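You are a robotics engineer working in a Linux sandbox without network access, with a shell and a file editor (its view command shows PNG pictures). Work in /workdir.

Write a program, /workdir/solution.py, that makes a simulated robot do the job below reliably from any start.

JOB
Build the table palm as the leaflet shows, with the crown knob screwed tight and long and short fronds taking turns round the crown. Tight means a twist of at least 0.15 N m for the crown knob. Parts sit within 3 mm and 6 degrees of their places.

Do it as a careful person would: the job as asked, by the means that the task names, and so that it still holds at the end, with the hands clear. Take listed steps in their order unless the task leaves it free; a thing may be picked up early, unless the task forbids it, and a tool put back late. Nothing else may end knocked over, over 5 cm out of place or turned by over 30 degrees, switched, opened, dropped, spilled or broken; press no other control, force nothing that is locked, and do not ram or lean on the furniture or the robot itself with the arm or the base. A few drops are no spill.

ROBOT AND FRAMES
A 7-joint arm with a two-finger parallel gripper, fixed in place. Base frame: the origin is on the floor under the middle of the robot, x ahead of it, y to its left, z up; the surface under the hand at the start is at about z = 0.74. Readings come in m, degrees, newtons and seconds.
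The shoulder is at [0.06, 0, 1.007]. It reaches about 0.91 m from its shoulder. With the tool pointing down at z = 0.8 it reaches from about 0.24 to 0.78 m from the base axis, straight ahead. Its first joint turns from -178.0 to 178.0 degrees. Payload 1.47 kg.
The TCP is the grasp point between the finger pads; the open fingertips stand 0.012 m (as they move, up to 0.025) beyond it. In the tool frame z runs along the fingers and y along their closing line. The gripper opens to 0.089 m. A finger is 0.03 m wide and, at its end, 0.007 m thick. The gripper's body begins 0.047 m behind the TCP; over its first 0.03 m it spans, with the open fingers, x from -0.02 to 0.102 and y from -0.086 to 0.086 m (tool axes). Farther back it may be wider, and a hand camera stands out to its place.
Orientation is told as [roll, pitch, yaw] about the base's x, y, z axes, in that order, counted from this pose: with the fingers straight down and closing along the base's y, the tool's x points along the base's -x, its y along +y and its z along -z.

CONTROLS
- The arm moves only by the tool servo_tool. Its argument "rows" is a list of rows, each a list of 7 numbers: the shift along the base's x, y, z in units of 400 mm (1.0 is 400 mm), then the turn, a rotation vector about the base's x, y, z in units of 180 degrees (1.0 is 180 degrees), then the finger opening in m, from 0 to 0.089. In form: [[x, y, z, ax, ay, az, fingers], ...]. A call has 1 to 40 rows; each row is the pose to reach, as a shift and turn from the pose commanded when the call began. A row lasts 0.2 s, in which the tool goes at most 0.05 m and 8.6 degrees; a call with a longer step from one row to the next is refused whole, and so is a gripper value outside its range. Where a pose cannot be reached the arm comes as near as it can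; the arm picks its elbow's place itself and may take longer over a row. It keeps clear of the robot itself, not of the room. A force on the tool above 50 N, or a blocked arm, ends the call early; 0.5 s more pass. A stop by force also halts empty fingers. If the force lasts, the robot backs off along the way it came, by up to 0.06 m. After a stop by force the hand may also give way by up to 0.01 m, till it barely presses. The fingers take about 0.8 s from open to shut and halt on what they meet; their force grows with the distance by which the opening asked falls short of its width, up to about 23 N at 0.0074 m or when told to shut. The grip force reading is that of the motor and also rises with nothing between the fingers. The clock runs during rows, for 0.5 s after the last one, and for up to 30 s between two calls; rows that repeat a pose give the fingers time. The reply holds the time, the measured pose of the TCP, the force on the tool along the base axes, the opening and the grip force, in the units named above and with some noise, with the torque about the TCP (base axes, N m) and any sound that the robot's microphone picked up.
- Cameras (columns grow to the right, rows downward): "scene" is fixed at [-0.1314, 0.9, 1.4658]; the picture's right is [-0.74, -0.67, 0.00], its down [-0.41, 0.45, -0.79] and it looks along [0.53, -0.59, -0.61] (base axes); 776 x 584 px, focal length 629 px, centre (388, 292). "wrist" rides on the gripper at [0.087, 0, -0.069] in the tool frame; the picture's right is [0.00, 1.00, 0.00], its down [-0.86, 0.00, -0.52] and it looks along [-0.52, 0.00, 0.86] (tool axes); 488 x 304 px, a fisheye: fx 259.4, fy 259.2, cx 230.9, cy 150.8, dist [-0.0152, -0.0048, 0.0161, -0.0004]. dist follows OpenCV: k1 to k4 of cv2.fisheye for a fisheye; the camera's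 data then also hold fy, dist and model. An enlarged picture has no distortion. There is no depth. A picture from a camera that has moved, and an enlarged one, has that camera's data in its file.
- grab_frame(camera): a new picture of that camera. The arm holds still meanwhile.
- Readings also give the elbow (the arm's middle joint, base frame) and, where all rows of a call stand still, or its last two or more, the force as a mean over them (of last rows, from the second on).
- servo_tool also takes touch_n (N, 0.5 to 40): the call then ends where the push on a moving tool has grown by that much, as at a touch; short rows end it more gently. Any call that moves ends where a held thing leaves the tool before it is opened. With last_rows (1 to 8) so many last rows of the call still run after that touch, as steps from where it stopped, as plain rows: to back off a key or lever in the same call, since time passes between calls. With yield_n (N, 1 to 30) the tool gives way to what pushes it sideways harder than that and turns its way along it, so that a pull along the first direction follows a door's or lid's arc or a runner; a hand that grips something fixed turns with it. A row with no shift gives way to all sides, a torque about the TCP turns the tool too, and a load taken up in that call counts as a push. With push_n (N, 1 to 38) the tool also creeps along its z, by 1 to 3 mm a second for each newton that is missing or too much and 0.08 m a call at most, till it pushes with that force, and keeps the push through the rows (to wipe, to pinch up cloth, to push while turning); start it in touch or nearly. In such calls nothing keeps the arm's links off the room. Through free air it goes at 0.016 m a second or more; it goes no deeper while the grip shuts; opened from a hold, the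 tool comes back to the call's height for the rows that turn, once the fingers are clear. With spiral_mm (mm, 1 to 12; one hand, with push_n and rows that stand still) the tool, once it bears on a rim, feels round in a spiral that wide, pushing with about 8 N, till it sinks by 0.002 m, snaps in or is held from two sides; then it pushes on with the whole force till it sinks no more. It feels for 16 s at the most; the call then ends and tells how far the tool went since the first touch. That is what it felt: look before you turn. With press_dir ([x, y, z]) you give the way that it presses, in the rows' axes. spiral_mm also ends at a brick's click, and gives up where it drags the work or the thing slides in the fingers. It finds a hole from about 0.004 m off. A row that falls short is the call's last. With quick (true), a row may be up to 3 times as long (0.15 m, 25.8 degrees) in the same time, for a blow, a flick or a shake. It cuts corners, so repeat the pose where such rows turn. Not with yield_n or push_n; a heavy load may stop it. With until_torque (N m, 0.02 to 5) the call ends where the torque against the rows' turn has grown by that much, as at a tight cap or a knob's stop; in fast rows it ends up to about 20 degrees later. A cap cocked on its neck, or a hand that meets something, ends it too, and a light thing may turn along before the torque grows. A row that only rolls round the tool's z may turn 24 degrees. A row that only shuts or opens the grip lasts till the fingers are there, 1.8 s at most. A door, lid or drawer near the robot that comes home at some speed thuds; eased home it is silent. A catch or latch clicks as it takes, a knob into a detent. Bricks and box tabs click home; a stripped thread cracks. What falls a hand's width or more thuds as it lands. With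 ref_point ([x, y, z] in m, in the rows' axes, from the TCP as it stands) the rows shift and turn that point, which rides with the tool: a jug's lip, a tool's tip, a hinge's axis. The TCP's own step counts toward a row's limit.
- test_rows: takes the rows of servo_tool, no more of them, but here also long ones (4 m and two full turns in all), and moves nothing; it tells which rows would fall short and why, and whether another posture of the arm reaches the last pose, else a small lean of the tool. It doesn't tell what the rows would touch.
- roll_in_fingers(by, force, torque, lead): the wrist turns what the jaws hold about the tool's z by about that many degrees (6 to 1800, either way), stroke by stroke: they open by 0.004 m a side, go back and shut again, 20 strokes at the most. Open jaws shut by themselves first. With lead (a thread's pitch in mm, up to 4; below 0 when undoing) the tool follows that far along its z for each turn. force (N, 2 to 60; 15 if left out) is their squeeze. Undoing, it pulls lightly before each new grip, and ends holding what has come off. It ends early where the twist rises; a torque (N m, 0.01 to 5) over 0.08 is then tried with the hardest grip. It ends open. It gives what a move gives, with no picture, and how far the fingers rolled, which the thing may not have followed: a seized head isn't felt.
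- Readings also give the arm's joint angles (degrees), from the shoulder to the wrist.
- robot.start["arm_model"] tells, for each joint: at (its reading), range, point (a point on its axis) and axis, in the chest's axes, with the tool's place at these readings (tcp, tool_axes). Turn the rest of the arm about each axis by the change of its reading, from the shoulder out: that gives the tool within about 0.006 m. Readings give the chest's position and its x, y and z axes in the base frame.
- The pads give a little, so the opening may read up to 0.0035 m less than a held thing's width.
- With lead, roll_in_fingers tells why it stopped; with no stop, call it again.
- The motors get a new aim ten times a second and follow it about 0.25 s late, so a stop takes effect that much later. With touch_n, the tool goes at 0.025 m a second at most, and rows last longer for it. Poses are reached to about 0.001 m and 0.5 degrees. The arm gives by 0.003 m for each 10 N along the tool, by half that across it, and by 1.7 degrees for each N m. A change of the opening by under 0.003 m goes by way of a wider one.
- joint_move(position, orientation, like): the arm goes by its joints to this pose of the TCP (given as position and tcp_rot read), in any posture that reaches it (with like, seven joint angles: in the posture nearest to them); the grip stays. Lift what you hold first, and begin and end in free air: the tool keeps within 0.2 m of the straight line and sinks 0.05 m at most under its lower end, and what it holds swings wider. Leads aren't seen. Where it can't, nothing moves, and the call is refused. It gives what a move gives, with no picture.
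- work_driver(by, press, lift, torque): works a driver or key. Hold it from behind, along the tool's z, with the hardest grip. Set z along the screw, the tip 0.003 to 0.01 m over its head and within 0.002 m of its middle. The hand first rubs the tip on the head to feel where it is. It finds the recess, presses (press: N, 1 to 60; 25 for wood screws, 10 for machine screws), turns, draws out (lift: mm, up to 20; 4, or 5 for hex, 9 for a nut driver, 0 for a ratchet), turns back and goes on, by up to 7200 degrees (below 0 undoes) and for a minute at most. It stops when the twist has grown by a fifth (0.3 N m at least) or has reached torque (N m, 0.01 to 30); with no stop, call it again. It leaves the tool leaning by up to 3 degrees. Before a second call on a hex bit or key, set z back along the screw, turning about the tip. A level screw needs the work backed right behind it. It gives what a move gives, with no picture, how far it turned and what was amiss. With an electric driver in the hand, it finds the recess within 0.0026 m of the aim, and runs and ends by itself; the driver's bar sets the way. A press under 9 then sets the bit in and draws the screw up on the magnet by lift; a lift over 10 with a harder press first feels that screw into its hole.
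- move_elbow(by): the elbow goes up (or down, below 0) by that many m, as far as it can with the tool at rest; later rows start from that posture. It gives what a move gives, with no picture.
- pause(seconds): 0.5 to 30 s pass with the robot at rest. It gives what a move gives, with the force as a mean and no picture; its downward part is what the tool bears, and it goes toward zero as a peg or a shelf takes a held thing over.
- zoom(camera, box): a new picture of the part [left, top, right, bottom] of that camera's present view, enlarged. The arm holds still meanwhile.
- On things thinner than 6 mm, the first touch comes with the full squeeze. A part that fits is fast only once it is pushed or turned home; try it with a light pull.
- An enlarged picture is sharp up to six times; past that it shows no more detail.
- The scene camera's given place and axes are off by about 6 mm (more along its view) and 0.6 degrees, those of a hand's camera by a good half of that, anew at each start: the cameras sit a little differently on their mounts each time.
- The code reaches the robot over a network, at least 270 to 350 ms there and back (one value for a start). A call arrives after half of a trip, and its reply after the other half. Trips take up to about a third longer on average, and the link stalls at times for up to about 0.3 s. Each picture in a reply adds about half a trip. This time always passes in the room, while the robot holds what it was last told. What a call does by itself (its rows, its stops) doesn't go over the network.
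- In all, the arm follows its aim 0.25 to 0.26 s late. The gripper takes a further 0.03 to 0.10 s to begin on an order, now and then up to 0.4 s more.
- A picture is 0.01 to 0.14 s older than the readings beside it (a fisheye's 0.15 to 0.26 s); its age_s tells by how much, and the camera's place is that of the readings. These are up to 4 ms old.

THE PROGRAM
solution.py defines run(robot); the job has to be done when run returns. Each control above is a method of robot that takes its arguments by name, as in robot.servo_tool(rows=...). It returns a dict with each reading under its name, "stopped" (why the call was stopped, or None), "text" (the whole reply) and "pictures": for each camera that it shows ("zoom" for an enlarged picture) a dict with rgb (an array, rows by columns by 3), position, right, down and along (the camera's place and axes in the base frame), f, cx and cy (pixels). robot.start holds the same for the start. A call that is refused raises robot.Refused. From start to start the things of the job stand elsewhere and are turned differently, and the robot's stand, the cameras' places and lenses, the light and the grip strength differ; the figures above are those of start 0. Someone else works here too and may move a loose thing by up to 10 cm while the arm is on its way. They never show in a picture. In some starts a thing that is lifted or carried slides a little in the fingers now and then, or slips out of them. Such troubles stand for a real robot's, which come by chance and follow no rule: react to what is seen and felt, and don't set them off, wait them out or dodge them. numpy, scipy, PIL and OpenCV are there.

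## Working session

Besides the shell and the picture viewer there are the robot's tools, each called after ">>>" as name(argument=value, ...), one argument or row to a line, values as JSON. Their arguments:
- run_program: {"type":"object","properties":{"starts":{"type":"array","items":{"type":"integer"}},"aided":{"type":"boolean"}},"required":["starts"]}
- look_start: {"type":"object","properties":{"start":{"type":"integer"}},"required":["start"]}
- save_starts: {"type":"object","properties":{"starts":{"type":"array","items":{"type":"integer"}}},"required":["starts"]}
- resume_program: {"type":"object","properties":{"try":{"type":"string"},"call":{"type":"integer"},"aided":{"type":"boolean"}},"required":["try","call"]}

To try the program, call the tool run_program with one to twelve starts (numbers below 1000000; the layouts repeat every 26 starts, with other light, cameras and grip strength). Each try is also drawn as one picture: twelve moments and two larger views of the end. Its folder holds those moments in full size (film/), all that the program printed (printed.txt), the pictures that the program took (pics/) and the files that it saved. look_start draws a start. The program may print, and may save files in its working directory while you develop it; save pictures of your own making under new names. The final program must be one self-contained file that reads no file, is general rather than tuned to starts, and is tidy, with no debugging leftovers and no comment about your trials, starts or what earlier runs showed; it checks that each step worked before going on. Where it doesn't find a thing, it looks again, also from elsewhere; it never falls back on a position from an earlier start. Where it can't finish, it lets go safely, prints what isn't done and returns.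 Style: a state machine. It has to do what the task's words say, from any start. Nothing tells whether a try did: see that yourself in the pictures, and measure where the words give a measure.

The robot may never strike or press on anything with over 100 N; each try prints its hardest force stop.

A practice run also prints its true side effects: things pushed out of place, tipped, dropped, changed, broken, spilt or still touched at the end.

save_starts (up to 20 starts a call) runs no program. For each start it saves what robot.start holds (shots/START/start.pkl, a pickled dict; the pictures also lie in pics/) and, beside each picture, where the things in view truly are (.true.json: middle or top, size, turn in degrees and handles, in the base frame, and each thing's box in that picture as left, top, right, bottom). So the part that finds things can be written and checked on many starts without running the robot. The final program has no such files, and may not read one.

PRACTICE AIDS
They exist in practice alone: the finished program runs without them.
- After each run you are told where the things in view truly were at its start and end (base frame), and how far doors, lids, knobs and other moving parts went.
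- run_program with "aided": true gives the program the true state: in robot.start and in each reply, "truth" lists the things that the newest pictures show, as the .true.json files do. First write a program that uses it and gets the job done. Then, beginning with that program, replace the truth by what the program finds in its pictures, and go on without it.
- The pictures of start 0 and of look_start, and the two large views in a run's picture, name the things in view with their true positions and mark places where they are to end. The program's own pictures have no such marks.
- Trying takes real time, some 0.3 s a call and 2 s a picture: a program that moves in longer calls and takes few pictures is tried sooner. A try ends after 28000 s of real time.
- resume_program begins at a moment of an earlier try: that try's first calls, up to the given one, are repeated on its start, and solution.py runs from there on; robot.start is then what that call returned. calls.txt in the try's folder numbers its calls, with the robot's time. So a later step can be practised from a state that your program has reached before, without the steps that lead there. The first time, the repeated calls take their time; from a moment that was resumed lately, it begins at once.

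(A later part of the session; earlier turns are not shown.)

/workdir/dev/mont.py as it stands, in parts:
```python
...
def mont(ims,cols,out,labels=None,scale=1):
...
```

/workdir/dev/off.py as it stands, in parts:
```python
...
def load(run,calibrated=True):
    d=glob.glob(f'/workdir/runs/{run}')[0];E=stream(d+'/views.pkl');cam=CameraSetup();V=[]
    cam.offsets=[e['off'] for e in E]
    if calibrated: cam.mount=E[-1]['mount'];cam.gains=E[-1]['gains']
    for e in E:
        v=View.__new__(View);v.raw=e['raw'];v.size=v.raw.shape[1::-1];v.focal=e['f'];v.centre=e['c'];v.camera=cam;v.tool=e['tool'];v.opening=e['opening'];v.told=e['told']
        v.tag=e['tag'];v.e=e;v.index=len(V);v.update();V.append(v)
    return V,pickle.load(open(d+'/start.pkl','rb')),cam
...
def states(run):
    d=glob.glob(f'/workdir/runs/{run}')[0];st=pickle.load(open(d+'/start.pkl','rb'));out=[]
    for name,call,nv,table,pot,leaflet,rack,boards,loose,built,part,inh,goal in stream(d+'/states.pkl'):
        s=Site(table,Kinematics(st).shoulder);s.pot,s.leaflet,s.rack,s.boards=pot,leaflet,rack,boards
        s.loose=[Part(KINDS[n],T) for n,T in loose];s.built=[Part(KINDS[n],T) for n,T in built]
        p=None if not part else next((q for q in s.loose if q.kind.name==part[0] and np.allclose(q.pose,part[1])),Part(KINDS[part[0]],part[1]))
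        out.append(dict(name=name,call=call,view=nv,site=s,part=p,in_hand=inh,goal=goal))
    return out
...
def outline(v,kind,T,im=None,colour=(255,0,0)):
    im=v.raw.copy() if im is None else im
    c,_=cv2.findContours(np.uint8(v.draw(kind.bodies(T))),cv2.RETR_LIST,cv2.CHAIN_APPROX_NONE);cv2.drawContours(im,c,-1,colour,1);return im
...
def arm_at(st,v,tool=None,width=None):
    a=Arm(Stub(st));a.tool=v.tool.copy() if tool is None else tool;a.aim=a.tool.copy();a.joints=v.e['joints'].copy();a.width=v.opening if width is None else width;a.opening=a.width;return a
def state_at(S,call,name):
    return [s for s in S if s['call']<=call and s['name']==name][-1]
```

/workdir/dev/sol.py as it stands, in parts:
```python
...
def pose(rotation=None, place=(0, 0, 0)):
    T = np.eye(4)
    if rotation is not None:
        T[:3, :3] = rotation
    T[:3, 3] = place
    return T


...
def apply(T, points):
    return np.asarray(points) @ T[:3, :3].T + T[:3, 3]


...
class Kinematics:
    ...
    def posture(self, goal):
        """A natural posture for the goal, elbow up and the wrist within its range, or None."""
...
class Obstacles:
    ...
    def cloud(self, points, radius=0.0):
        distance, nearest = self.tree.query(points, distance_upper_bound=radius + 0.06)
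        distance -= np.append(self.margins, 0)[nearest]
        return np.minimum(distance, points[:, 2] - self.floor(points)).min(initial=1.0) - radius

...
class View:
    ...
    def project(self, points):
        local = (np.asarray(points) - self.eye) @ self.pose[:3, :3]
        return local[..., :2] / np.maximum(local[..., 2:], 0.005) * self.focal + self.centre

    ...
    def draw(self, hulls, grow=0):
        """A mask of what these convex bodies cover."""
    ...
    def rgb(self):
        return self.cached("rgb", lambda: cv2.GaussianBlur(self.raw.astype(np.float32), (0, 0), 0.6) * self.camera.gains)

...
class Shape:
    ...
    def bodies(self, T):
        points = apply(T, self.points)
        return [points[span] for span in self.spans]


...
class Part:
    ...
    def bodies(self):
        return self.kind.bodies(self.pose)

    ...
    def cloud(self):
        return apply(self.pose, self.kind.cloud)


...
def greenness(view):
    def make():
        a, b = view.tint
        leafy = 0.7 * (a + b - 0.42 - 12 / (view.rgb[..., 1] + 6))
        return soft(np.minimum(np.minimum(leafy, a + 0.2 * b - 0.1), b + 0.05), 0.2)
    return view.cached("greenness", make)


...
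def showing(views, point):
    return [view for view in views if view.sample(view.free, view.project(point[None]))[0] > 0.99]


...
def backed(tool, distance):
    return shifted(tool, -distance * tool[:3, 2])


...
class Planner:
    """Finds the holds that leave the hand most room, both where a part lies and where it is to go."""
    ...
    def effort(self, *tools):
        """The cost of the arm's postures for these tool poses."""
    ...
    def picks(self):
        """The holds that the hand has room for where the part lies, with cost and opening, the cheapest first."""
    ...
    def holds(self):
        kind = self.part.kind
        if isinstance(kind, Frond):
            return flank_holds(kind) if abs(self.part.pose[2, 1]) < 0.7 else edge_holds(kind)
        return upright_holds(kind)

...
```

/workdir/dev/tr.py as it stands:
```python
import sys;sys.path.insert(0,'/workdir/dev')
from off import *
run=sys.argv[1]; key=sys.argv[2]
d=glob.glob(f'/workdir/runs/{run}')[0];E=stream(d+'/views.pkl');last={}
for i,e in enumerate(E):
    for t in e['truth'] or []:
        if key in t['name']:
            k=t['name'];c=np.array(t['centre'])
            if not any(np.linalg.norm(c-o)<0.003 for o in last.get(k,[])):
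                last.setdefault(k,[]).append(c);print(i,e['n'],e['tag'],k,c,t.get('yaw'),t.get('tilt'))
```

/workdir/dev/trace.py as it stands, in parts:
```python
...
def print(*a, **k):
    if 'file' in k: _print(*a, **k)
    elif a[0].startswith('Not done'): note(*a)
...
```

```bash
cd /workdir; cat runs/015_start4/printed.txt | head -20; grep -n STOP runs/015_start4/calls.log | cut -c1-260 | head; sed -n '66,84p' runs/015_start4/calls.log | cut -c1-220; echo; sed -n '133,150p' runs/015_start9/calls.log | cut -c1-220
```

```text
86:86 park servo_tool {'rows': 10, 'touch_n': 3} t 159.3 [0.2491, -0.2089, 0.8209] [-43.1, -31.8, 116.6] F [-0.3, -0.7, 0.5] M [0.02, 0.0, -0.01] w 0.0122 27.4 STOP stopped in row 5: the force on the tool changed by as much as was asked; the commanded pose now
87:87 park servo_tool {'rows': 7, 'touch_n': 3} t 160.6 [0.249, -0.2089, 0.8206] [-43.2, -31.6, 116.7] F [0.6, -0.8, 0.8] M [0.02, 0.01, 0.0] w 0.0122 27.6 STOP stopped in row 2: the force on the tool changed by as much as was asked; the commanded pose now lie
90:90 park servo_tool {'rows': 10, 'touch_n': 3} t 164.8 [0.2501, -0.2096, 0.8209] [-42.7, -31.6, 116.0] F [-0.4, -0.2, 1.5] M [0.04, -0.02, 0.0] w 0.0122 27.9 STOP stopped in row 5: the force on the tool changed by as much as was asked; the commanded pose now
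91:91 park servo_tool {'rows': 7, 'touch_n': 3} t 166.1 [0.2504, -0.2096, 0.8209] [-42.6, -31.6, 115.9] F [0.3, -0.5, -0.1] M [0.02, 0.01, -0.02] w 0.0122 28.0 STOP stopped in row 2: the force on the tool changed by as much as was asked; the commanded pose now
96:96 park servo_tool {'rows': 10, 'touch_n': 3} t 173.8 [0.2467, -0.2087, 0.8049] [-42.6, -31.6, 116.1] F [0.0, -0.4, 1.2] M [0.03, 0.0, 0.03] w 0.0122 27.8 STOP stopped in row 9: the force on the tool changed by as much as was asked; the commanded pose now l
97:97 park servo_tool {'rows': 3, 'touch_n': 3} t 175.1 [0.2465, -0.2087, 0.8048] [-42.6, -31.6, 116.1] F [-0.2, 0.5, 0.7] M [0.02, 0.01, -0.02] w 0.0122 27.8 STOP stopped in row 2: the force on the tool changed by as much as was asked; the commanded pose now 
98:98 park servo_tool {'rows': 3, 'touch_n': 5} t 176.4 [0.2462, -0.209, 0.8048] [-42.7, -31.6, 116.1] F [0.2, 0.2, 0.5] M [0.03, -0.02, 0.02] w 0.0122 27.6 STOP stopped in row 2: the force on the tool changed by as much as was asked; the commanded pose now li
100:100 park servo_tool {'rows': 3, 'touch_n': 2.5} t 179.0 [0.2463, -0.2089, 0.8046] [-42.7, -31.6, 116.1] F [-0.1, -0.1, 0.3] M [0.0, 0.0, 0.02] w 0.0122 4.6 STOP stopped in row 2: the force on the tool changed by as much as was asked; the commanded pose now
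132:132 park servo_tool {'rows': 10, 'touch_n': 3} t 240.5 [0.4117, -0.318, 0.8162] [0.2, -30.2, 0.3] F [-1.4, 0.4, 0.4] M [0.02, 0.02, -0.03] w 0.0081 27.9 STOP stopped in row 6: the force on the tool changed by as much as was asked; the commanded pose now li
133:133 park servo_tool {'rows': 6, 'touch_n': 3} t 241.8 [0.4116, -0.3179, 0.8162] [0.2, -30.2, 0.4] F [-0.2, 1.2, -0.4] M [0.03, 0.02, 0.01] w 0.0081 28.3 STOP stopped in row 2: the force on the tool changed by as much as was asked; the commanded pose now li
66 inspect_holder servo_tool {'rows': 1} t 123.7 [0.2017, -0.2027, 0.9138] [0.1, 8.6, 138.4] F [0.13, 0.1, -0.04] M [0.02, 0.02, 0.0] w 0.0889 0.1  ["joints allow a turn about the tool's z of: [0.0, -220.0]"]
67 inspect_holder zoom {'camera': 'wrist', 'box': [125, 45, 210, 131]} t None None None F None M None w None None  
68 inspect_holder servo_tool {'rows': 4} t 126.4 [0.2773, -0.1172, 0.9131] [0.1, 8.8, 138.3] F [-0.5, -0.8, 0.4] M [0.0, 0.01, 0.02] w 0.0889 0.0  ["joints allow a turn about the tool's z of: [40.0, -250.0]"]
69 inspect_holder servo_tool {'rows': 1} t 127.5 [0.2773, -0.1172, 0.9131] [0.1, 8.8, 138.2] F [-0.09, 0.04, 0.32] M [0.02, 0.0, 0.0] w 0.0889 0.1  ["joints allow a turn about the tool's z of: [40.0, -250.0]"]
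70 inspect_holder zoom {'camera': 'wrist', 'box': [250, 45, 336, 131]} t None None None F None M None w None None  
71 pick servo_tool {'rows': 20} t 133.3 [0.2945, -0.3976, 0.8175] [-7.2, 43.7, -105.8] F [-0.2, -0.6, 0.2] M [0.03, -0.04, -0.02] w 0.0286 0.1  ["joints allow a turn about the tool's z of: [360.0, -20.0]"]
72 pick servo_tool {'rows': 1} t 134.3 [0.2944, -0.3978, 0.8183] [-7.2, 43.6, -105.8] F [-0.04, 0.16, -0.3] M [0.01, -0.01, -0.02] w 0.0292 0.1  ["joints allow a turn about the tool's z of: [360.0, -20.0]"]
73 pick zoom {'camera': 'wrist', 'box': [145, 81, 389, 304]} t None None None F None M None w None None  
74 pick servo_tool {'rows': 1} t 136.4 [0.2953, -0.3875, 0.8077] [-6.2, 43.6, -105.0] F [0.6, 0.1, -0.2] M [0.01, 0.0, 0.0] w 0.0292 0.0  ["joints allow a turn about the tool's z of: [360.0, -20.0]"]
75 pick servo_tool {'rows': 9, 'touch_n': 4} t 139.1 [0.2983, -0.3594, 0.7792] [-6.2, 43.5, -105.1] F [0.4, 0.4, -0.3] M [-0.02, 0.01, -0.01] w 0.0292 0.1  ["joints allow a turn about the tool's z of: [360.0, -20.0]"]
76 pick servo_tool {'rows': 2} t 140.5 [0.2981, -0.3595, 0.7792] [-6.2, 43.5, -105.1] F [-0.7, -0.2, -0.4] M [0.01, 0.0, 0.05] w 0.0292 0.0  ["joints allow a turn about the tool's z of: [360.0, -20.0]"]
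77 pick servo_tool {'rows': 2} t 142.2 [0.2981, -0.3594, 0.7792] [-6.2, 43.5, -105.1] F [0.22, -0.01, -0.03] M [0.01, 0.0, 0.0] w 0.0122 28.3  ["joints allow a turn about the tool's z of: [360.0, -20.0]"]
78 lift servo_tool {'rows': 5} t 144.0 [0.2979, -0.3594, 0.8022] [-6.3, 43.5, -105.1] F [0.6, 0.3, -0.1] M [0.01, 0.0, 0.0] w 0.0122 28.0  ["joints allow a turn about the tool's z of: [360.0, -20.0]"]
79 lift servo_tool {'rows': 1} t 145.2 [0.2976, -0.3596, 0.8275] [-6.2, 43.5, -105.1] F [-0.2, -0.6, 0.3] M [0.01, 0.03, -0.01] w 0.0122 27.7  ["joints allow a turn about the tool's z of: [360.0, -20.0]"]
80 park servo_tool {'rows': 26} t 151.6 [0.2481, -0.2089, 0.8507] [-43.1, -31.3, 116.2] F [-0.7, 0.4, -0.4] M [-0.01, -0.03, 0.0] w 0.0122 28.1  ["joints allow a turn about the tool's z of: [200.0, -150.0]"]
81 park servo_tool {'rows': 1} t 152.7 [0.2482, -0.2092, 0.8508] [-43.1, -31.3, 116.2] F [0.12, 0.28, -0.17] M [-0.01, -0.01, 0.01] w 0.0122 27.7  ["joints allow a turn about the tool's z of: [200.0, -150.0]"]
82 park zoom {'camera': 'wrist', 'box': [129, 221, 426, 304]} t None None None F None M None w None None  
83 park servo_tool {'rows': 1} t 154.7 [0.2479, -0.2091, 0.8309] [-43.1, -31.8, 116.1] F [-0.1, 0.6, 0.2] M [0.01, 0.01, -0.01] w 0.0122 27.7  ["joints allow a turn about the tool's z of: [200.0, -150.0]"]
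84 park servo_tool {'rows': 2} t 156.0 [0.2479, -0.2091, 0.8311] [-43.1, -31.8, 116.1] F [-0.2, 0.3, 0.2] M [0.0, 0.04, -0.03] w 0.0122 27.4  ["joints allow a turn about the tool's z of: [200.0, -150.0]"]

133 park servo_tool {'rows': 2} t 228.6 [0.3799, -0.1704, 0.8461] [0.2, 0.3, 176.5] F [0.2, -0.1, -0.4] M [0.0, 0.02, -0.06] w 0.008 19.9  ["joints allow a turn about the tool's z of: [200.0, -160.0]"]
134 park servo_tool {'rows': 1} t 229.7 [0.3799, -0.1705, 0.8461] [0.2, 0.3, 176.5] F [-0.01, 0.1, -0.03] M [-0.02, 0.0, -0.01] w 0.008 19.7  ["joints allow a turn about the tool's z of: [200.0, -160.0]"]
135 park zoom {'camera': 'wrist', 'box': [37, 0, 426, 217]} t None None None F None M None w None None  
136 park servo_tool {'rows': 1} t 231.4 [0.3795, -0.1698, 0.8259] [0.2, 0.1, 176.3] F [-1.1, -0.7, -0.1] M [-0.03, -0.02, -0.01] w 0.008 20.1  ["joints allow a turn about the tool's z of: [200.0, -160.0]"]
137 park servo_tool {'rows': 2} t 232.6 [0.3795, -0.1699, 0.8262] [0.2, 0.2, 176.2] F [0.3, -1.4, 0.0] M [-0.04, 0.0, -0.02] w 0.008 19.9  ["joints allow a turn about the tool's z of: [200.0, -160.0]"]
138 park servo_tool {'rows': 2} t 233.9 [0.3802, -0.1703, 0.8272] [0.2, 0.1, 176.2] F [-0.4, -0.3, -0.5] M [0.05, -0.01, 0.02] w 0.008 19.7  ["joints allow a turn about the tool's z of: [200.0, -160.0]"]
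139 park servo_tool {'rows': 10, 'touch_n': 3} t 235.9 [0.3798, -0.1709, 0.8113] [0.2, 0.2, 176.2] F [1.3, -0.1, -0.1] M [-0.01, 0.01, 0.01] w 0.008 19.7 STOP stopped in row 6: the force on the tool changed by as much as
140 park servo_tool {'rows': 6, 'touch_n': 3} t 237.9 [0.3802, -0.1715, 0.7975] [-0.2, -0.3, 176.2] F [0.2, 0.9, 2.2] M [0.01, 0.05, -0.02] w 0.008 19.8 STOP stopped in row 6: the force on the tool changed by as much as 
141 park servo_tool {'rows': 2, 'touch_n': 3} t 239.2 [0.3802, -0.1715, 0.7975] [-0.3, -0.3, 176.2] F [0.4, 0.5, -0.2] M [0.01, 0.0, -0.02] w 0.008 20.3 STOP stopped in row 2: the force on the tool changed by as much as 
142 park servo_tool {'rows': 2, 'touch_n': 5} t 240.5 [0.3802, -0.1711, 0.7976] [0.4, -0.2, 176.2] F [-0.7, 0.4, 0.7] M [0.02, 0.02, 0.0] w 0.008 19.6 STOP stopped in row 2: the force on the tool changed by as much as wa
143 park servo_tool {'rows': 2} t 241.9 [0.3796, -0.1716, 0.7976] [0.4, -0.2, 176.2] F [-0.03, 0.06, 0.13] M [-0.01, 0.01, 0.02] w 0.0161 0.2  ["joints allow a turn about the tool's z of: [190.0, -150.0]"]
144 park servo_tool {'rows': 3} t 243.3 [0.3799, -0.1712, 0.8178] [0.4, -0.2, 176.2] F [-0.2, -0.3, -1.3] M [-0.01, -0.01, -0.01] w 0.0161 0.1  ["joints allow a turn about the tool's z of: [200.0, -150.0]"]
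145 park servo_tool {'rows': 1} t 244.3 [0.3801, -0.1723, 0.852] [0.5, -0.1, 176.2] F [-0.6, -0.3, -0.5] M [0.01, 0.0, -0.04] w 0.0161 0.1  ["joints allow a turn about the tool's z of: [200.0, -160.0]"]
146 inspect servo_tool {'rows': 5} t 246.7 [0.3671, -0.2546, 0.956] [-0.3, 4.0, 154.7] F [-0.5, -0.1, 0.4] M [0.0, 0.02, -0.04] w 0.0161 0.1  ["joints allow a turn about the tool's z of: [190.0, -210.0]"]
147 inspect servo_tool {'rows': 1} t 247.7 [0.3673, -0.2543, 0.9557] [-0.2, 3.9, 154.8] F [-0.15, -0.13, -0.11] M [0.02, 0.0, 0.0] w 0.0161 0.0  ["joints allow a turn about the tool's z of: [190.0, -210.0]"]
148 inspect servo_tool {'rows': 2} t 248.9 [0.367, -0.2578, 0.9581] [0.2, 3.8, 154.8] F [0.5, 0.2, -0.1] M [0.0, -0.03, -0.03] w 0.0161 0.1  ["joints allow a turn about the tool's z of: [190.0, -210.0]"]
149 inspect servo_tool {'rows': 1} t 250.0 [0.367, -0.2577, 0.958] [0.2, 3.8, 154.8] F [0.19, -0.46, 0.47] M [0.02, -0.03, 0.03] w 0.0161 0.0  ["joints allow a turn about the tool's z of: [190.0, -210.0]"]
150 inspect zoom {'camera': 'wrist', 'box': [53, 11, 211, 168]} t None None None F None M None w None None  
```

```bash
cd /workdir; cat dev/mont.py; cat > dev/s1.py <<'E'
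import sys;sys.path.insert(0,'/workdir/dev')
from off import *
V,st,cam=load('015_start4');S=states('015_start4')
s=state_at(S,75,'pick');site=s['site']
ims=[]
for i in (19,20,23,24):
    im=V[i].raw.copy()
    ims.append(im)
mont(ims,'/workdir/pics/m.png',2) 
E
python dev/s1.py
```

```text
import sys,numpy as np
from PIL import Image, ImageDraw
def mont(ims,cols,out,labels=None,scale=1):
    ims=[Image.fromarray(i) if isinstance(i,np.ndarray) else (Image.open(i) if isinstance(i,str) else i) for i in ims]
    if scale!=1: ims=[i.resize((int(i.width*scale),int(i.height*scale)),Image.LANCZOS) for i in ims]
    w=max(i.width for i in ims);h=max(i.height for i in ims);rows=-(-len(ims)//cols)
    M=Image.new('RGB',(w*cols,h*rows));d=ImageDraw.Draw(M)
    for k,i in enumerate(ims):
        M.paste(i,((k%cols)*w,(k//cols)*h))
        if labels: d.text(((k%cols)*w+3,(k//cols)*h+3),str(labels[k]),fill=(255,255,0))
    M.save(out)
if __name__=='__main__':
    fs=sys.argv[4:]; mont(fs,int(sys.argv[2]),sys.argv[1],[f.split('/')[-1][:-4] for f in fs],float(sys.argv[3]))Traceback (most recent call last):
  File "/workdir/dev/s1.py", line 9, in <module>
    mont(ims,'/workdir/pics/m.png',2)
    ~~~~^^^^^^^^^^^^^^^^^^^^^^^^^^^^^
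  File "/workdir/dev/mont.py", line 6, in mont
    w=max(i.width for i in ims);h=max(i.height for i in ims);rows=-(-len(ims)//cols)
                                                                    ~~~~~~~~~^^~~~~
TypeError: unsupported operand type(s) for //: 'int' and 'str'
```

```bash
cd /workdir; cat > dev/s1.py <<'E'
import sys;sys.path.insert(0,'/workdir/dev')
from off import *
V,st,cam=load('015_start4');S=states('015_start4')
ims=[V[i].raw.copy() for i in (19,20,23)]
V,st,cam=load('015_start9')
ims+=[V[i].raw.copy() for i in (3,27,28)]
mont(ims,3,'/workdir/pics/m.png',scale=0.9) 
E
python dev/s1.py
```

```text
(no output)
```

View /workdir/pics/m.png

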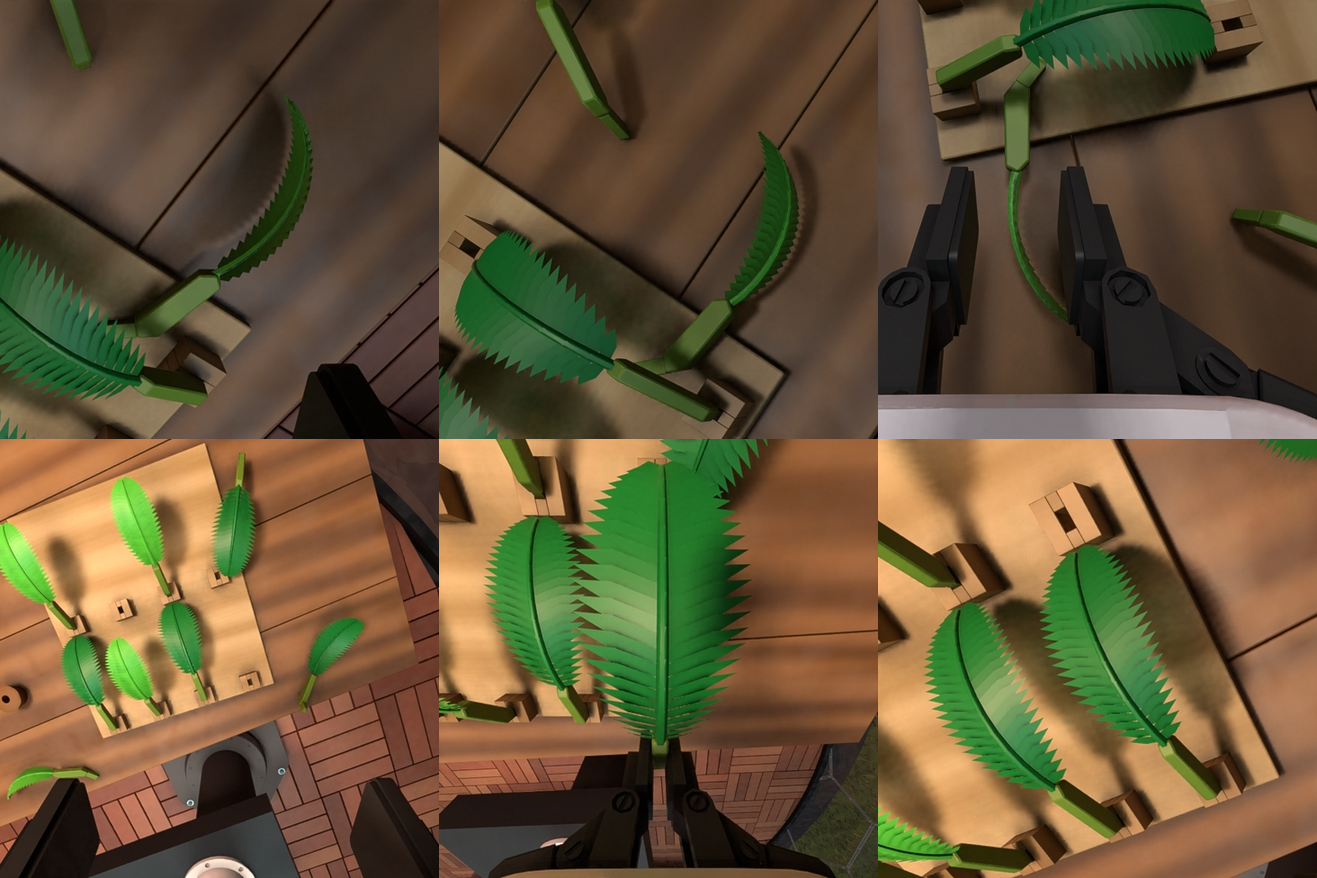

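```bash
cd /workdir; f(){ sed -n "$2" runs/015_start$1/calls.log | sed 's/\["joints.*//; s/STOP stopped in row \([0-9]*\).*/STOP\1/' | cut -c1-200; echo; }; f 6 '84,88p;164,168p;243,246p'; f 2 '88,91p'; f 9 '92,96p'; f 0 '132,148p'; grep -n -A14 "swing" runs/015_start0/notes.txt | tail -22 | cut -c1-170
```

```text
84 turn_over servo_tool {'rows': 1} t 162.0 [0.4788, -0.2977, 0.8696] [-0.2, -65.1, 30.1] F [0.2, -0.3, -0.4] M [-0.02, 0.01, 0.01] w 0.0082 24.7  
85 turn_over servo_tool {'rows': 6, 'touch_n': 2} t 164.0 [0.4761, -0.2971, 0.855] [-0.3, -65.1, 30.1] F [-0.1, 0.7, 0.2] M [0.01, -0.02, 0.01] w 0.0082 24.8 STOP6
86 turn_over servo_tool {'rows': 2, 'touch_n': 2} t 165.3 [0.4762, -0.2968, 0.855] [-0.2, -65.2, 30.1] F [-0.4, -0.2, -0.5] M [0.07, -0.04, 0.02] w 0.0082 25.0 STOP2
87 turn_over servo_tool {'rows': 2} t 167.0 [0.4761, -0.2971, 0.8549] [-0.1, -65.3, 30.0] F [0.17, 0.05, -0.06] M [0.02, 0.01, 0.01] w 0.0067 0.0  
88 turn_over servo_tool {'rows': 5} t 168.8 [0.4608, -0.307, 0.8463] [0.4, -63.0, 29.6] F [-0.3, 0.8, 0.0] M [0.0, 0.01, 0.02] w 0.0067 0.1  
164 turn_over servo_tool {'rows': 1} t 314.8 [0.476, -0.2776, 0.8673] [1.1, 85.3, -149.1] F [-0.7, -0.3, 0.6] M [0.02, -0.02, -0.01] w 0.0081 24.9  
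165 turn_over servo_tool {'rows': 5, 'touch_n': 2} t 316.6 [0.4759, -0.2768, 0.8537] [0.0, 85.3, -150.2] F [0.1, -1.1, 0.6] M [0.0, 0.01, 0.0] w 0.0081 24.9 STOP5
166 turn_over servo_tool {'rows': 2, 'touch_n': 2} t 317.9 [0.4757, -0.2765, 0.8537] [1.4, 85.3, -148.8] F [0.0, 0.0, 1.1] M [-0.01, -0.02, 0.0] w 0.0081 25.0 STOP2
167 turn_over servo_tool {'rows': 2} t 319.6 [0.4757, -0.2764, 0.8535] [1.5, 85.2, -148.2] F [0.05, 0.18, 0.25] M [-0.03, 0.02, 0.01] w 0.0071 0.1  
168 turn_over servo_tool {'rows': 5} t 321.4 [0.4537, -0.2901, 0.8517] [-1.1, 81.3, -150.8] F [0.7, -0.6, -0.1] M [0.01, 0.01, 0.0] w 0.0071 0.0  
243 turn_over servo_tool {'rows': 6, 'touch_n': 2} t 457.4 [0.3597, -0.294, 0.8542] [-1.3, 85.6, -121.2] F [1.4, -0.4, 1.2] M [0.02, -0.03, 0.03] w 0.0081 24.8 STOP6
244 turn_over servo_tool {'rows': 2, 'touch_n': 2} t 458.6 [0.3598, -0.2939, 0.8542] [-1.8, 85.6, -121.7] F [0.4, 1.2, -0.5] M [0.05, -0.01, 0.01] w 0.0081 24.7 STOP2
245 turn_over servo_tool {'rows': 2} t 459.8 [0.3605, -0.2935, 0.8542] [-1.9, 85.6, -121.8] F [-0.33, -0.33, 0.24] M [0.01, -0.03, -0.01] w 0.0081 4.3  
246 turn_over servo_tool {'rows': 5} t 461.6 [0.3492, -0.3088, 0.8466] [0.0, 81.1, -120.4] F [-0.6, -1.7, 2.6] M [0.1, -0.04, -0.02] w 0.0081 4.2  

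88 turn_over servo_tool {'rows': 6, 'touch_n': 2} t 180.1 [0.3912, 0.3568, 0.8531] [-1.0, -85.3, 1.0] F [0.0, -0.1, 0.2] M [0.02, -0.03, -0.01] w 0.0078 27.7 STOP6
89 turn_over servo_tool {'rows': 2, 'touch_n': 2} t 181.4 [0.3911, 0.3567, 0.8531] [-1.1, -85.2, 1.1] F [0.2, -0.1, 0.9] M [0.01, -0.01, -0.02] w 0.0078 28.0 STOP2
90 turn_over servo_tool {'rows': 2} t 182.7 [0.3911, 0.3567, 0.8532] [-1.0, -85.3, 1.0] F [-0.2, 0.33, 0.22] M [0.0, -0.04, -0.02] w 0.0078 5.0  
91 turn_over servo_tool {'rows': 5} t 184.6 [0.3734, 0.3574, 0.8465] [0.3, -81.5, -0.3] F [-0.6, -0.3, 3.0] M [-0.01, -0.12, -0.02] w 0.0078 5.0  

92 turn_over servo_tool {'rows': 1} t 166.9 [0.4448, -0.3396, 0.8676] [2.4, -85.1, -2.4] F [0.8, -1.1, -0.9] M [0.0, 0.02, -0.01] w 0.0079 20.2  
93 turn_over servo_tool {'rows': 5, 'touch_n': 2} t 168.9 [0.4464, -0.3408, 0.8529] [2.7, -85.1, -2.7] F [0.0, -0.3, 0.1] M [-0.07, -0.03, 0.0] w 0.0079 19.7 STOP5
94 turn_over servo_tool {'rows': 2, 'touch_n': 2} t 170.1 [0.4463, -0.3407, 0.8529] [3.1, -85.0, -3.1] F [0.1, -0.4, 0.9] M [0.0, 0.02, 0.0] w 0.0079 20.4 STOP2
95 turn_over servo_tool {'rows': 2} t 171.4 [0.4462, -0.3406, 0.8528] [0.3, -85.4, -0.3] F [-0.21, 0.45, 0.71] M [0.05, 0.01, -0.04] w 0.0079 2.8  
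96 turn_over servo_tool {'rows': 5} t 173.4 [0.4199, -0.3393, 0.8521] [-0.1, -81.6, 0.1] F [-0.6, -0.2, 1.8] M [-0.03, -0.03, -0.03] w 0.0079 3.5  

132 inspect_holder zoom {'camera': 'wrist', 'box': [251, 94, 337, 180]} t None None None F None M None w None None  
133 inspect_holder servo_tool {'rows': 4} t 214.5 [0.3606, -0.0883, 0.8906] [0.1, 32.8, 123.4] F [0.0, -0.8, 0.7] M [-0.02, -0.01, -0.04] w 0.0198 0.1  
134 inspect_holder servo_tool {'rows': 1} t 215.5 [0.3607, -0.0883, 0.8907] [0.1, 32.8, 123.3] F [0.12, 0.12, 0.05] M [0.01, 0.03, 0.04] w 0.0198 0.0  
135 inspect_holder zoom {'camera': 'wrist', 'box': [189, 44, 275, 130]} t None None None F None M None w None None  
136 pick servo_tool {'rows': 10} t 218.9 [0.6296, -0.0915, 0.8382] [0.3, -13.4, 120.1] F [-0.3, 1.3, 0.4] M [0.0, 0.01, -0.02] w 0.0234 0.0  
137 pick servo_tool {'rows': 1} t 219.9 [0.6296, -0.0915, 0.8384] [0.2, -13.3, 120.1] F [0.07, 0.14, -0.15] M [0.02, -0.01, -0.02] w 0.0234 0.1  
138 pick zoom {'camera': 'wrist', 'box': [93, 0, 375, 147]} t None None None F None M None w None None  
139 pick servo_tool {'rows': 1} t 222.2 [0.6242, -0.0916, 0.8254] [-0.2, -13.4, 120.1] F [-0.1, -0.7, -0.6] M [0.03, -0.02, 0.01] w 0.0234 0.0  
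140 pick servo_tool {'rows': 9, 'touch_n': 4} t 224.8 [0.6197, -0.0813, 0.7854] [-0.1, -14.0, 120.7] F [0.8, 0.1, -0.3] M [0.0, 0.03, -0.01] w 0.0234 0.1  
141 pick servo_tool {'rows': 2} t 226.0 [0.6209, -0.0811, 0.7866] [0.3, -13.4, 120.1] F [-1.0, 0.4, -0.1] M [0.01, 0.0, -0.03] w 0.0234 0.1  
142 pick servo_tool {'rows': 2} t 227.2 [0.6218, -0.0804, 0.7866] [0.3, -13.4, 120.1] F [-0.8, -0.2, 0.0] M [0.0, 0.0, 0.0] w 0.0234 0.0  
143 pick servo_tool {'rows': 2} t 228.9 [0.6217, -0.0806, 0.7866] [-0.2, -13.5, 120.2] F [-0.02, 0.0, 0.11] M [-0.05, 0.02, -0.02] w 0.0 18.6  
144 pick servo_tool {'rows': 2} t 230.5 [0.6218, -0.0806, 0.7866] [-0.2, -13.5, 120.2] F [-0.03, 0.18, 0.16] M [-0.02, 0.01, -0.01] w 0.0237 0.0  
145 pick servo_tool {'rows': 2} t 231.7 [0.6288, -0.093, 0.8378] [-0.1, -13.6, 120.2] F [0.1, 0.4, -0.3] M [0.0, -0.02, -0.02] w 0.0237 0.0  
146 inspect servo_tool {'rows': 8} t 234.8 [0.4407, -0.1786, 0.9158] [-0.1, 17.1, 138.4] F [-0.4, -0.5, -0.4] M [-0.01, 0.0, 0.0] w 0.0237 0.0  
147 inspect servo_tool {'rows': 1} t 235.8 [0.4411, -0.1785, 0.9157] [-0.1, 16.9, 138.4] F [-0.31, 0.34, 0.08] M [0.03, -0.02, 0.02] w 0.0237 0.0  
148 inspect servo_tool {'rows': 2} t 237.0 [0.443, -0.1803, 0.9133] [-0.1, 16.9, 138.4] F [0.5, -0.1, -0.4] M [0.0, 0.01, 0.0] w 0.0237 0.0  

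16:[108 v22]    swing [-0.2 -0.3  4.2] [-0.11, -0.04, -0.04] 0.0079 4.0 off [0.  0.1 0.8] ([0.67, -0.165, 0.804], 84)
17:[110 v22]    swing [0.  0.4 1.1] [-0.01, 0.0, 0.02] 0.0079 3.4 off [-0.2  1.1 -0.7] ([0.661, -0.149, 0.8], 67)
18:[112 v22]    swing [-1.1 -0.3  0.8] [-0.01, -0.01, -0.02] 0.0079 4.0 off [-1.1  0.7 -1.1] ([0.653, -0.136, 0.79], 49)
19:[114 v22]    swing [-0.4 -0.1  1. ] [-0.01, -0.04, -0.03] 0.0079 3.8 off [ 0.9 -0.3  0.2] ([0.649, -0.128, 0.775], 31)
20:[116 v22]    swing [0.  0.7 0. ] [-0.04, -0.04, 0.01] 0.0079 3.7 off [ 0.5 -1.1  1.3] ([0.645, -0.121, 0.758], 14)
21-[119 v22] >> inspect long frond t 192.1
22-[127 v24]    refit q0.95 moved 5.3 [613.6 -68.  758.7] yaw-60 tilt13.4 | truth d[ 0.7 -0.5 -0.3] yaw-60 tilt13
23-[127 v24] >> inspect_holder long frond t 203.8
24-[135 v26]    holder [-0.4  0.4  0. ]
25-[135 v26] >> pick long frond t 215.5
26-[135 v26]    plan park cost 3.6 tilt 13/0 tip [9. 0. 6.] x [1. 0. 0.] goal [ 414.4 -172.9  766. ] yaw-2 tilt0.0
27-[138 v27]    refit q0.95 moved 0.1 [613.6 -68.  758.7] yaw-60 tilt13.6 | truth d[ 0.8 -0.4 -0.5] yaw-60 tilt13
28-[145 v27] !! pick Trouble the fingers have no proper hold of the long frond
29-[145 v27] >> recover long frond t 231.7
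30-[145 v27] >> choose short frond [ 465.  -328.1  746.9] yaw-168 tilt70.4
31-[145 v27] >> inspect short frond t 231.7
32-[155 v29]    refit q0.94 moved 5.6 [ 460.8 -331.8  747.8] yaw-170 tilt68.8 | truth d[-0.7  0.  -0.9] yaw-170 tilt70
33-[155 v29] >> inspect_holder short frond t 244.4
34-[163 v31]    holder [ 0.1 -0.4  0. ]
```

```bash
cd /workdir; cat dev/t11.py; cut -c1-160 runs/015_start10/notes.txt | grep -v -E "swing|inhand|holder \[|>> inspect_holder|width|>> lift|press" | head -70; python dev/tr.py 015_start10 frond
```

```text
from off import *
from t9 import things,mksite
import os
class FakeArm: pass
def scene(s):
    V,st,cam=load(f'011_start{s}');vs=V[:11]
    fn=f'scene{s}.pkl'
    names={k.name:k for k in TRUNK+[KNOB,LONG,SHORT]}
    if not os.path.exists(fn):
        site=mksite(vs,st);R=find_rings(vs,site,Field(*WORK_AREA,0.0015));site.loose=R;cov=site.covers()
        site.loose=R+find_knobs(vs,site,Field(*WORK_AREA,0.002),cov)+find_fronds(vs,site,Field(*WORK_AREA,0.004),cov)
        pickle.dump((site.pot,site.leaflet,site.rack,site.boards,[(p.kind.name,p.pose) for p in site.loose]),open(fn,'wb'))
    site=Site(.74,Kinematics(st).shoulder);site.pot,site.leaflet,site.rack,site.boards,L=pickle.load(open(fn,'rb'))
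    site.loose=[Part(names[n],T) for n,T in L];arm=FakeArm();arm.joints_model=Kinematics(st)
    return site,arm,V,st
def desc(pl,part,site):
    if pl is None: return 'NONE'
    tool=part.pose@pl.hold.grasp;g=pl.hold.grasp;tip=apply(g,finger_tip(pl.hold.width)*Z)*1000
    return f'c{pl.cost:.0f} tilt{angle_between(tool[:3,2],-Z):.0f}/{angle_between((pl.goal@g)[:3,2],-Z):.0f} o{(pl.opening-pl.hold.width)*1000:.0f}'+(f' tip({tip[0]:.0f},{tip[1]:.0f},{tip[2]:.0f}) cam{"out" if g[0,0]>0 else "in"} zx{g[0,2]:.1f}' if isinstance(part.kind,Frond) else '')
if __name__=='__main__':
  for s in map(int,sys.argv[1:]):
    site,arm,V,st=scene(s);out=[];t0=time.time()
    for kind in TRUNK+[KNOB]+[LONG]*4+[SHORT]*4:
        c=[p for p in site.loose if p.kind is kind]
        if not c: out.append('missing '+kind.name);continue
        part=max(c,key=lambda p:site.holder_of(p) is None);P=Planner(arm,site,part,[])
        pl=P.to_screw() if kind is KNOB else P.to_plant() if isinstance(kind,Frond) else P.to_thread()
        r=np.linalg.norm((part.middle-site.shoulder)[:2])
        if isinstance(kind,Frond) or pl is None or pl.cost>8: out.append(f"{kind.name[:5]} r{r:.2f} {'H' if site.holder_of(part) is not None else 'up%.1f'%part.pose[2,2]} "+desc(pl,part,site)+('' if pl else ' park '+(desc(P.to_park(),part,site) if isinstance(kind,Frond) else '')+' move '+desc(P.to_move(),part,site)))
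        site.loose.remove(part)
        site.built.append(Part(kind,(pl.goal if pl else site.free_slots(kind)[0]) if isinstance(kind,Frond) else pose(None,[*site.pot[:2,3],site.seat()])))
    print(s,f'{time.time()-t0:.0f}s','\n   '.join(out),flush=True)
[0 v0] >> survey  t 0.0
[36 v11] >> calibrate  t 44.0
[62 v19] >> map_table  t 85.1
[62 v19]    map [('cocori', 0.92), ('crowcr', 1.0), ('crowkn', 0.89), ('longfr', 0.92), ('longfr', 0.93), ('longfr', 0.93), ('longfr', 0.93), ('shorfr', 0.92), 
[62 v19] >> choose long frond [ 518.  -287.   762.7] yaw-58 tilt162.1
[62 v19] >> inspect long frond t 85.1
[68 v21]    refit q0.95 moved 1.5 [ 517.9 -287.2  764.3] yaw-58 tilt162.0 | truth d[-0.  -0.6  0.1] yaw-58 tilt162
[68 v21] >> pick long frond t 117.6
[68 v21]    plan turn_over cost 7.6 tilt 27/85 tip [12.  0. 16.] x [-1.   0.   0.2] goal [ 484.3 -459.5  863.7] yaw-90 tilt84.7
[71 v22]    refit q0.95 moved 0.3 [ 518.  -287.1  764. ] yaw-58 tilt161.8 | truth d[ 0.  -0.5 -0. ] yaw-58 tilt162
[78 v22] >> turn_over long frond t 141.6
[82 v22]    ease 0.0079 0.0079 5.3 [-0.08  0.09 -0.07]
[95 v22] >> inspect long frond t 169.9
[101 v24]    refit None
[101 v24] !! inspect Lost the long frond is not where it was
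[101 v24] >> recover long frond t 177.3
[101 v24] >> survey long frond t 177.3
[137 v35]    pot [-2.4  0.8  0. ]
[137 v35] >> map_table long frond t 224.0
[137 v35]    map [('cocori', 0.92), ('crowcr', 1.0), ('crowkn', 0.87), ('longfr', 0.92), ('longfr', 0.92), ('shorfr', 0.66), ('shorfr', 0.91), ('shorfr', 0.93),
[137 v35] >> choose short frond [ 334.6 -298.1  754.6] yaw171 tilt81.0
[137 v35] >> inspect short frond t 224.0
[143 v37]    refit q0.73 moved 10.9 [ 333.4 -299.9  743.9] yaw170 tilt76.0 | truth d[ 4.9  7.9 -0.5] yaw-161 tilt78
[149 v39] >> pick short frond t 264.7
[149 v39]    plan park cost 15.6 tilt 15/66 tip [12.  2. 21.] x [0.5 0.5 0.7] goal [ 319.8 -217.3  766.1] yaw0 tilt0.0
[152 v40]    refit None
[152 v40] !! pick Lost the short frond is not where it was
[152 v40] >> recover short frond t 269.6
[152 v40] >> survey short frond t 269.6
[190 v51]    pot [-2.4 -1.   0. ]
[190 v51] >> map_table short frond t 316.6
[190 v51]    map [('cocori', 0.91), ('crowcr', 1.0), ('crowkn', 0.87), ('longfr', 0.92), ('longfr', 0.92), ('shorfr', 0.69), ('shorfr', 0.93), ('shorfr', 0.93),
[190 v51] >> choose short frond [ 333.3 -297.8  741.1] yaw171 tilt77.4
[190 v51] >> inspect short frond t 316.6
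[196 v53]    refit q0.71 moved 5.5 [ 333.3 -300.7  745.8] yaw169 tilt76.9 | truth d[ 3.9  7.5 -2.1] yaw-161 tilt78
[202 v55] >> pick short frond t 361.7
[202 v55]    plan park cost 17.6 tilt 28/58 tip [11. -4. 19.] x [-0.4 -0.6 -0.6] goal [ 320.  -217.1  766.1] yaw0 tilt0.0
[205 v56]    refit None
[205 v56] !! pick Lost the short frond is not where it was
[205 v56] >> recover short frond t 368.7
[205 v56] >> survey short frond t 368.7
[241 v67]    pot [-2.4  2.8  0. ]
[241 v67] >> map_table short frond t 415.3
[241 v67]    map [('cocori', 0.91), ('crowcr', 1.0), ('crowkn', 0.89), ('longfr', 0.8), ('longfr', 0.92), ('longfr', 0.93), ('shorfr', 0.92), ('shorfr', 0.92), 
[241 v67] >> choose long frond [ 328.3 -298.3  744.7] yaw-161 tilt78.8
[241 v67] >> inspect long frond t 415.3
[249 v69]    refit q0.84 moved 2.0 [ 329.1 -298.3  746.6] yaw-161 tilt76.9 | truth d[-0.8 -0.4 -1.8] yaw-161 tilt78
[255 v71] >> pick long frond t 458.8
[255 v71]    plan park cost 43.2 tilt 29/68 tip [13. -1. 13.] x [0.6 0.6 0.4] goal [ 320.1 -217.4  766.1] yaw0 tilt0.0
[258 v72] !! pick Lost the long frond has been moved
[258 v72] >> recover long frond t 464.9
[258 v72] >> survey long frond t 464.9
[294 v83]    pot [-2.4  0.9  0. ]
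[294 v83] >> map_table long frond t 512.6
[294 v83]    map [('cocori', 0.92), ('crowcr', 1.0), ('crowkn', 0.86), ('longfr', 0.81), ('longfr', 0.92), ('longfr', 0.92), ('shorfr', 0.92), ('shorfr', 0.93),
[294 v83] >> choose long frond [ 328.1 -298.3  744.3] yaw-160 tilt77.9
[294 v83] >> inspect long frond t 512.6
[302 v85]    refit q0.84 moved 2.9 [ 328.8 -298.3  747.2] yaw-161 tilt77.1 | truth d[-1.2 -0.2 -1.2] yaw-161 tilt78
[308 v87] >> pick long frond t 553.6
[308 v87]    plan park cost 43.9 tilt 29/68 tip [13. -1. 13.] x [-0.6 -0.6 -0.4] goal [ 320.  -217.4  766.1] yaw0 tilt0.0
[311 v88]    refit q0.84 moved 0.2 [ 328.9 -298.5  747.1] yaw-161 tilt76.9 | truth d[-1.1 -0.5 -1.4] yaw-161 tilt78
[318 v88] >> park long frond t 570.2
[337 v89] >> inspect long frond t 601.2
[343 v91]    refit q0.93 moved 2.3 [ 320.  -217.3  768.4] yaw-0 tilt4.0 | truth d[0.4 0.4 0.6] yaw0 tilt5
[349 v93] >> pick long frond t 619.4
[349 v93]    plan park cost 4.7 tilt 4/0 tip [9. 0. 6.] x [1. 0. 0.] goal [ 459.  -217.2  766.1] yaw0 tilt0.0
[352 v94]    refit q0.94 moved 0.6 [ 320.3 -217.4  767.9] yaw-0 tilt4.0 | truth d[0.7 0.2 0. ] yaw0 tilt5
[360 v94]    weight -0.14
[361 v94] >> park long frond t 639.2
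[379 v97]    refit q0.95 moved 2.2 [ 459.5 -218.1  768.1] yaw-0 tilt4.1 | truth d[-0.1 -0.3  1.1] yaw0 tilt3
0 4 survey long frond [ 0.382 -0.022  0.775] 0.0 3
0 4 survey short frond [ 0.509 -0.087  0.794] 0.0 3
0 4 survey long frond [ 0.382 -0.152  0.775] 0.0 3
0 4 survey short frond [ 0.369 -0.087  0.794] 0.0 3
0 4 survey long frond [ 0.549 -0.34   0.768] -58.0 162
0 4 survey short frond [0.285 0.079 0.742] 54.0 56
0 4 survey long frond [ 0.377 -0.341  0.757] -155.0 13
0 4 survey short frond [ 0.509 -0.152  0.794] 0.0 3
22 98 inspect long frond [ 0.477 -0.519  0.028] 64.0 160
22 98 inspect long frond [ 0.277 -0.329  0.757] -161.0 78
88 321 park long frond [ 0.381 -0.217  0.83 ] -1.0 3
89 340 inspect long frond [ 0.381 -0.218  0.776] 0.0 5
94 364 park long frond [ 0.519 -0.215  0.827] 0.0 1
95 376 park long frond [ 0.521 -0.218  0.775] 0.0 3
```

```bash
cd /workdir; cat > dev/s1.py <<'E'
import sys;sys.path.insert(0,'/workdir/dev')
from off import *
V,st,cam=load('015_start10');S=states('015_start10')
s=state_at(S,255,'pick');p=s['part']
ims=[outline(V[i],p.kind,p.pose) for i in (67,68,71)]
ims+=[np.uint8(255*np.dstack([greenness(V[i])]*3)) for i in (67,68,71)]
mont(ims,3,'/workdir/pics/m.png',scale=0.85) 
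E
python dev/s1.py
```

```text
(no output)
```

View /workdir/pics/m.png

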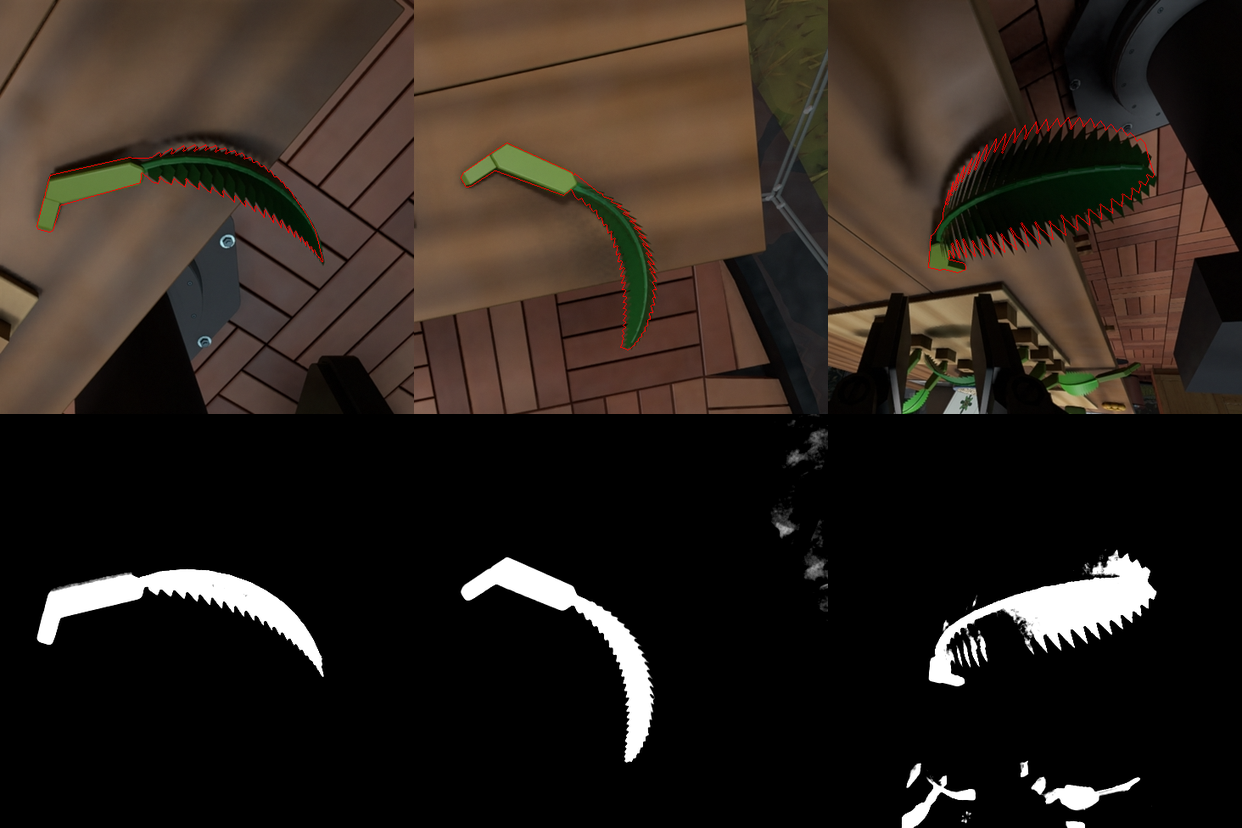

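```bash
cd /workdir; cat > dev/s2.py <<'E'
import sys;sys.path.insert(0,'/workdir/dev')
from off import *
V,st,cam=load('015_start10');S=states('015_start10')
s=state_at(S,255,'pick');p=s['part']
for i in (67,68,71):
    v=V[i];m=v.draw(p.kind.bodies(p.pose));m=cv2.erode(np.uint8(m),np.ones((5,5)))>0
    bad=m&(greenness(v)<0.5)
    print(i,m.sum(),bad.sum(),np.percentile(v.rgb[bad],[10,50,90],axis=0).round(0).tolist() if bad.any() else None, 'table',np.median(v.rgb[~m],0))
# how dark are things elsewhere
for run in ['011_start%d'%k for k in (0,1,2,3,4,5,6,8,9,10,11,12)]:
    V,st,cam=load(run)
    print(run,[ (round(float((v.rgb.max(2)[v.free>0]<t).mean()),3)) for v in V[2:4] for t in (14,20,28)])
E
python dev/s2.py
```

```text
67 11525 1076 [[14.0, 11.0, 3.0], [17.0, 15.0, 5.0], [36.0, 36.0, 26.0]] table [83.7419 67.2476 59.4214]
68 8165 150 [[42.0, 43.0, 23.0], [57.0, 52.0, 32.0], [76.0, 68.0, 44.0]] table [92.9957 69.2514 51.3403]
71 22677 11642 [[2.0, 5.0, 1.0], [5.0, 8.0, 2.0], [57.0, 43.0, 34.0]] table [58.7241 45.055  37.8226]
011_start0 [0.002, 0.011, 0.024, 0.004, 0.016, 0.031]
011_start1 [0.034, 0.044, 0.048, 0.017, 0.038, 0.044]
011_start2 [0.02, 0.025, 0.033, 0.002, 0.015, 0.019]
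011_start3 [0.019, 0.04, 0.049, 0.03, 0.044, 0.051]
011_start4 [0.018, 0.024, 0.031, 0.001, 0.013, 0.02]
011_start5 [0.016, 0.027, 0.031, 0.002, 0.011, 0.019]
011_start6 [0.009, 0.023, 0.032, 0.0, 0.009, 0.022]
011_start8 [0.004, 0.02, 0.024, 0.004, 0.016, 0.033]
011_start9 [0.002, 0.019, 0.044, 0.003, 0.009, 0.022]
011_start10 [0.017, 0.033, 0.04, 0.009, 0.023, 0.034]
011_start11 [0.008, 0.02, 0.028, 0.0, 0.014, 0.021]
011_start12 [0.008, 0.021, 0.035, 0.012, 0.022, 0.041]
```

```bash
cd /workdir; cat > dev/s3.py <<'E'
import sys;sys.path.insert(0,'/workdir/dev')
from off import *
from t11 import desc
V,st,cam=load('015_start10');S=states('015_start10')
s=S[-1];site=s['site']
p=min(site.loose,key=lambda p:np.linalg.norm(p.pose[:2,3]-[.235,.052]));print(p.kind.name,p.pose)
arm=arm_at(st,V[-1]);P=Planner(arm,site,p,[]);print(len(P.holds()),len(P.picks))
for c,o,h in P.picks[:8]:
    t=p.pose@h.grasp;print(round(c,1),o,t[:3,3],t[:3,2],P.effort(t),P.effort(backed(t,.055)),arm.joints_model.posture(t))
print('heel',apply(p.pose,p.kind.heel),'neck',apply(p.pose,p.kind.neck),'low',p.cloud[:,2].min())
vs=sorted(showing(V,p.middle),key=lambda v:np.linalg.norm(v.eye-p.middle))[:3]
ims=[]
for v in vs:
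    im=outline(v,p.kind,p.pose);c=v.project(p.middle).astype(int);a=max(c[0]-110,0);b=max(c[1]-110,0);ims.append(cv2.resize(im[b:b+220,a:a+220],None,fx=2,fy=2))
mont(ims,3,'/workdir/pics/m.png') 
E
python dev/s3.py
```

```text
short frond [[ 0.5429 -0.323   0.7752  0.2353]
 [ 0.7541  0.5937 -0.2807  0.0524]
 [-0.3696  0.737   0.5659  0.7418]
 [ 0.      0.      0.      1.    ]]
890 0
heel [0.2384 0.0513 0.7441] neck [0.2769 0.0598 0.7541] low 0.7296306228682867
```

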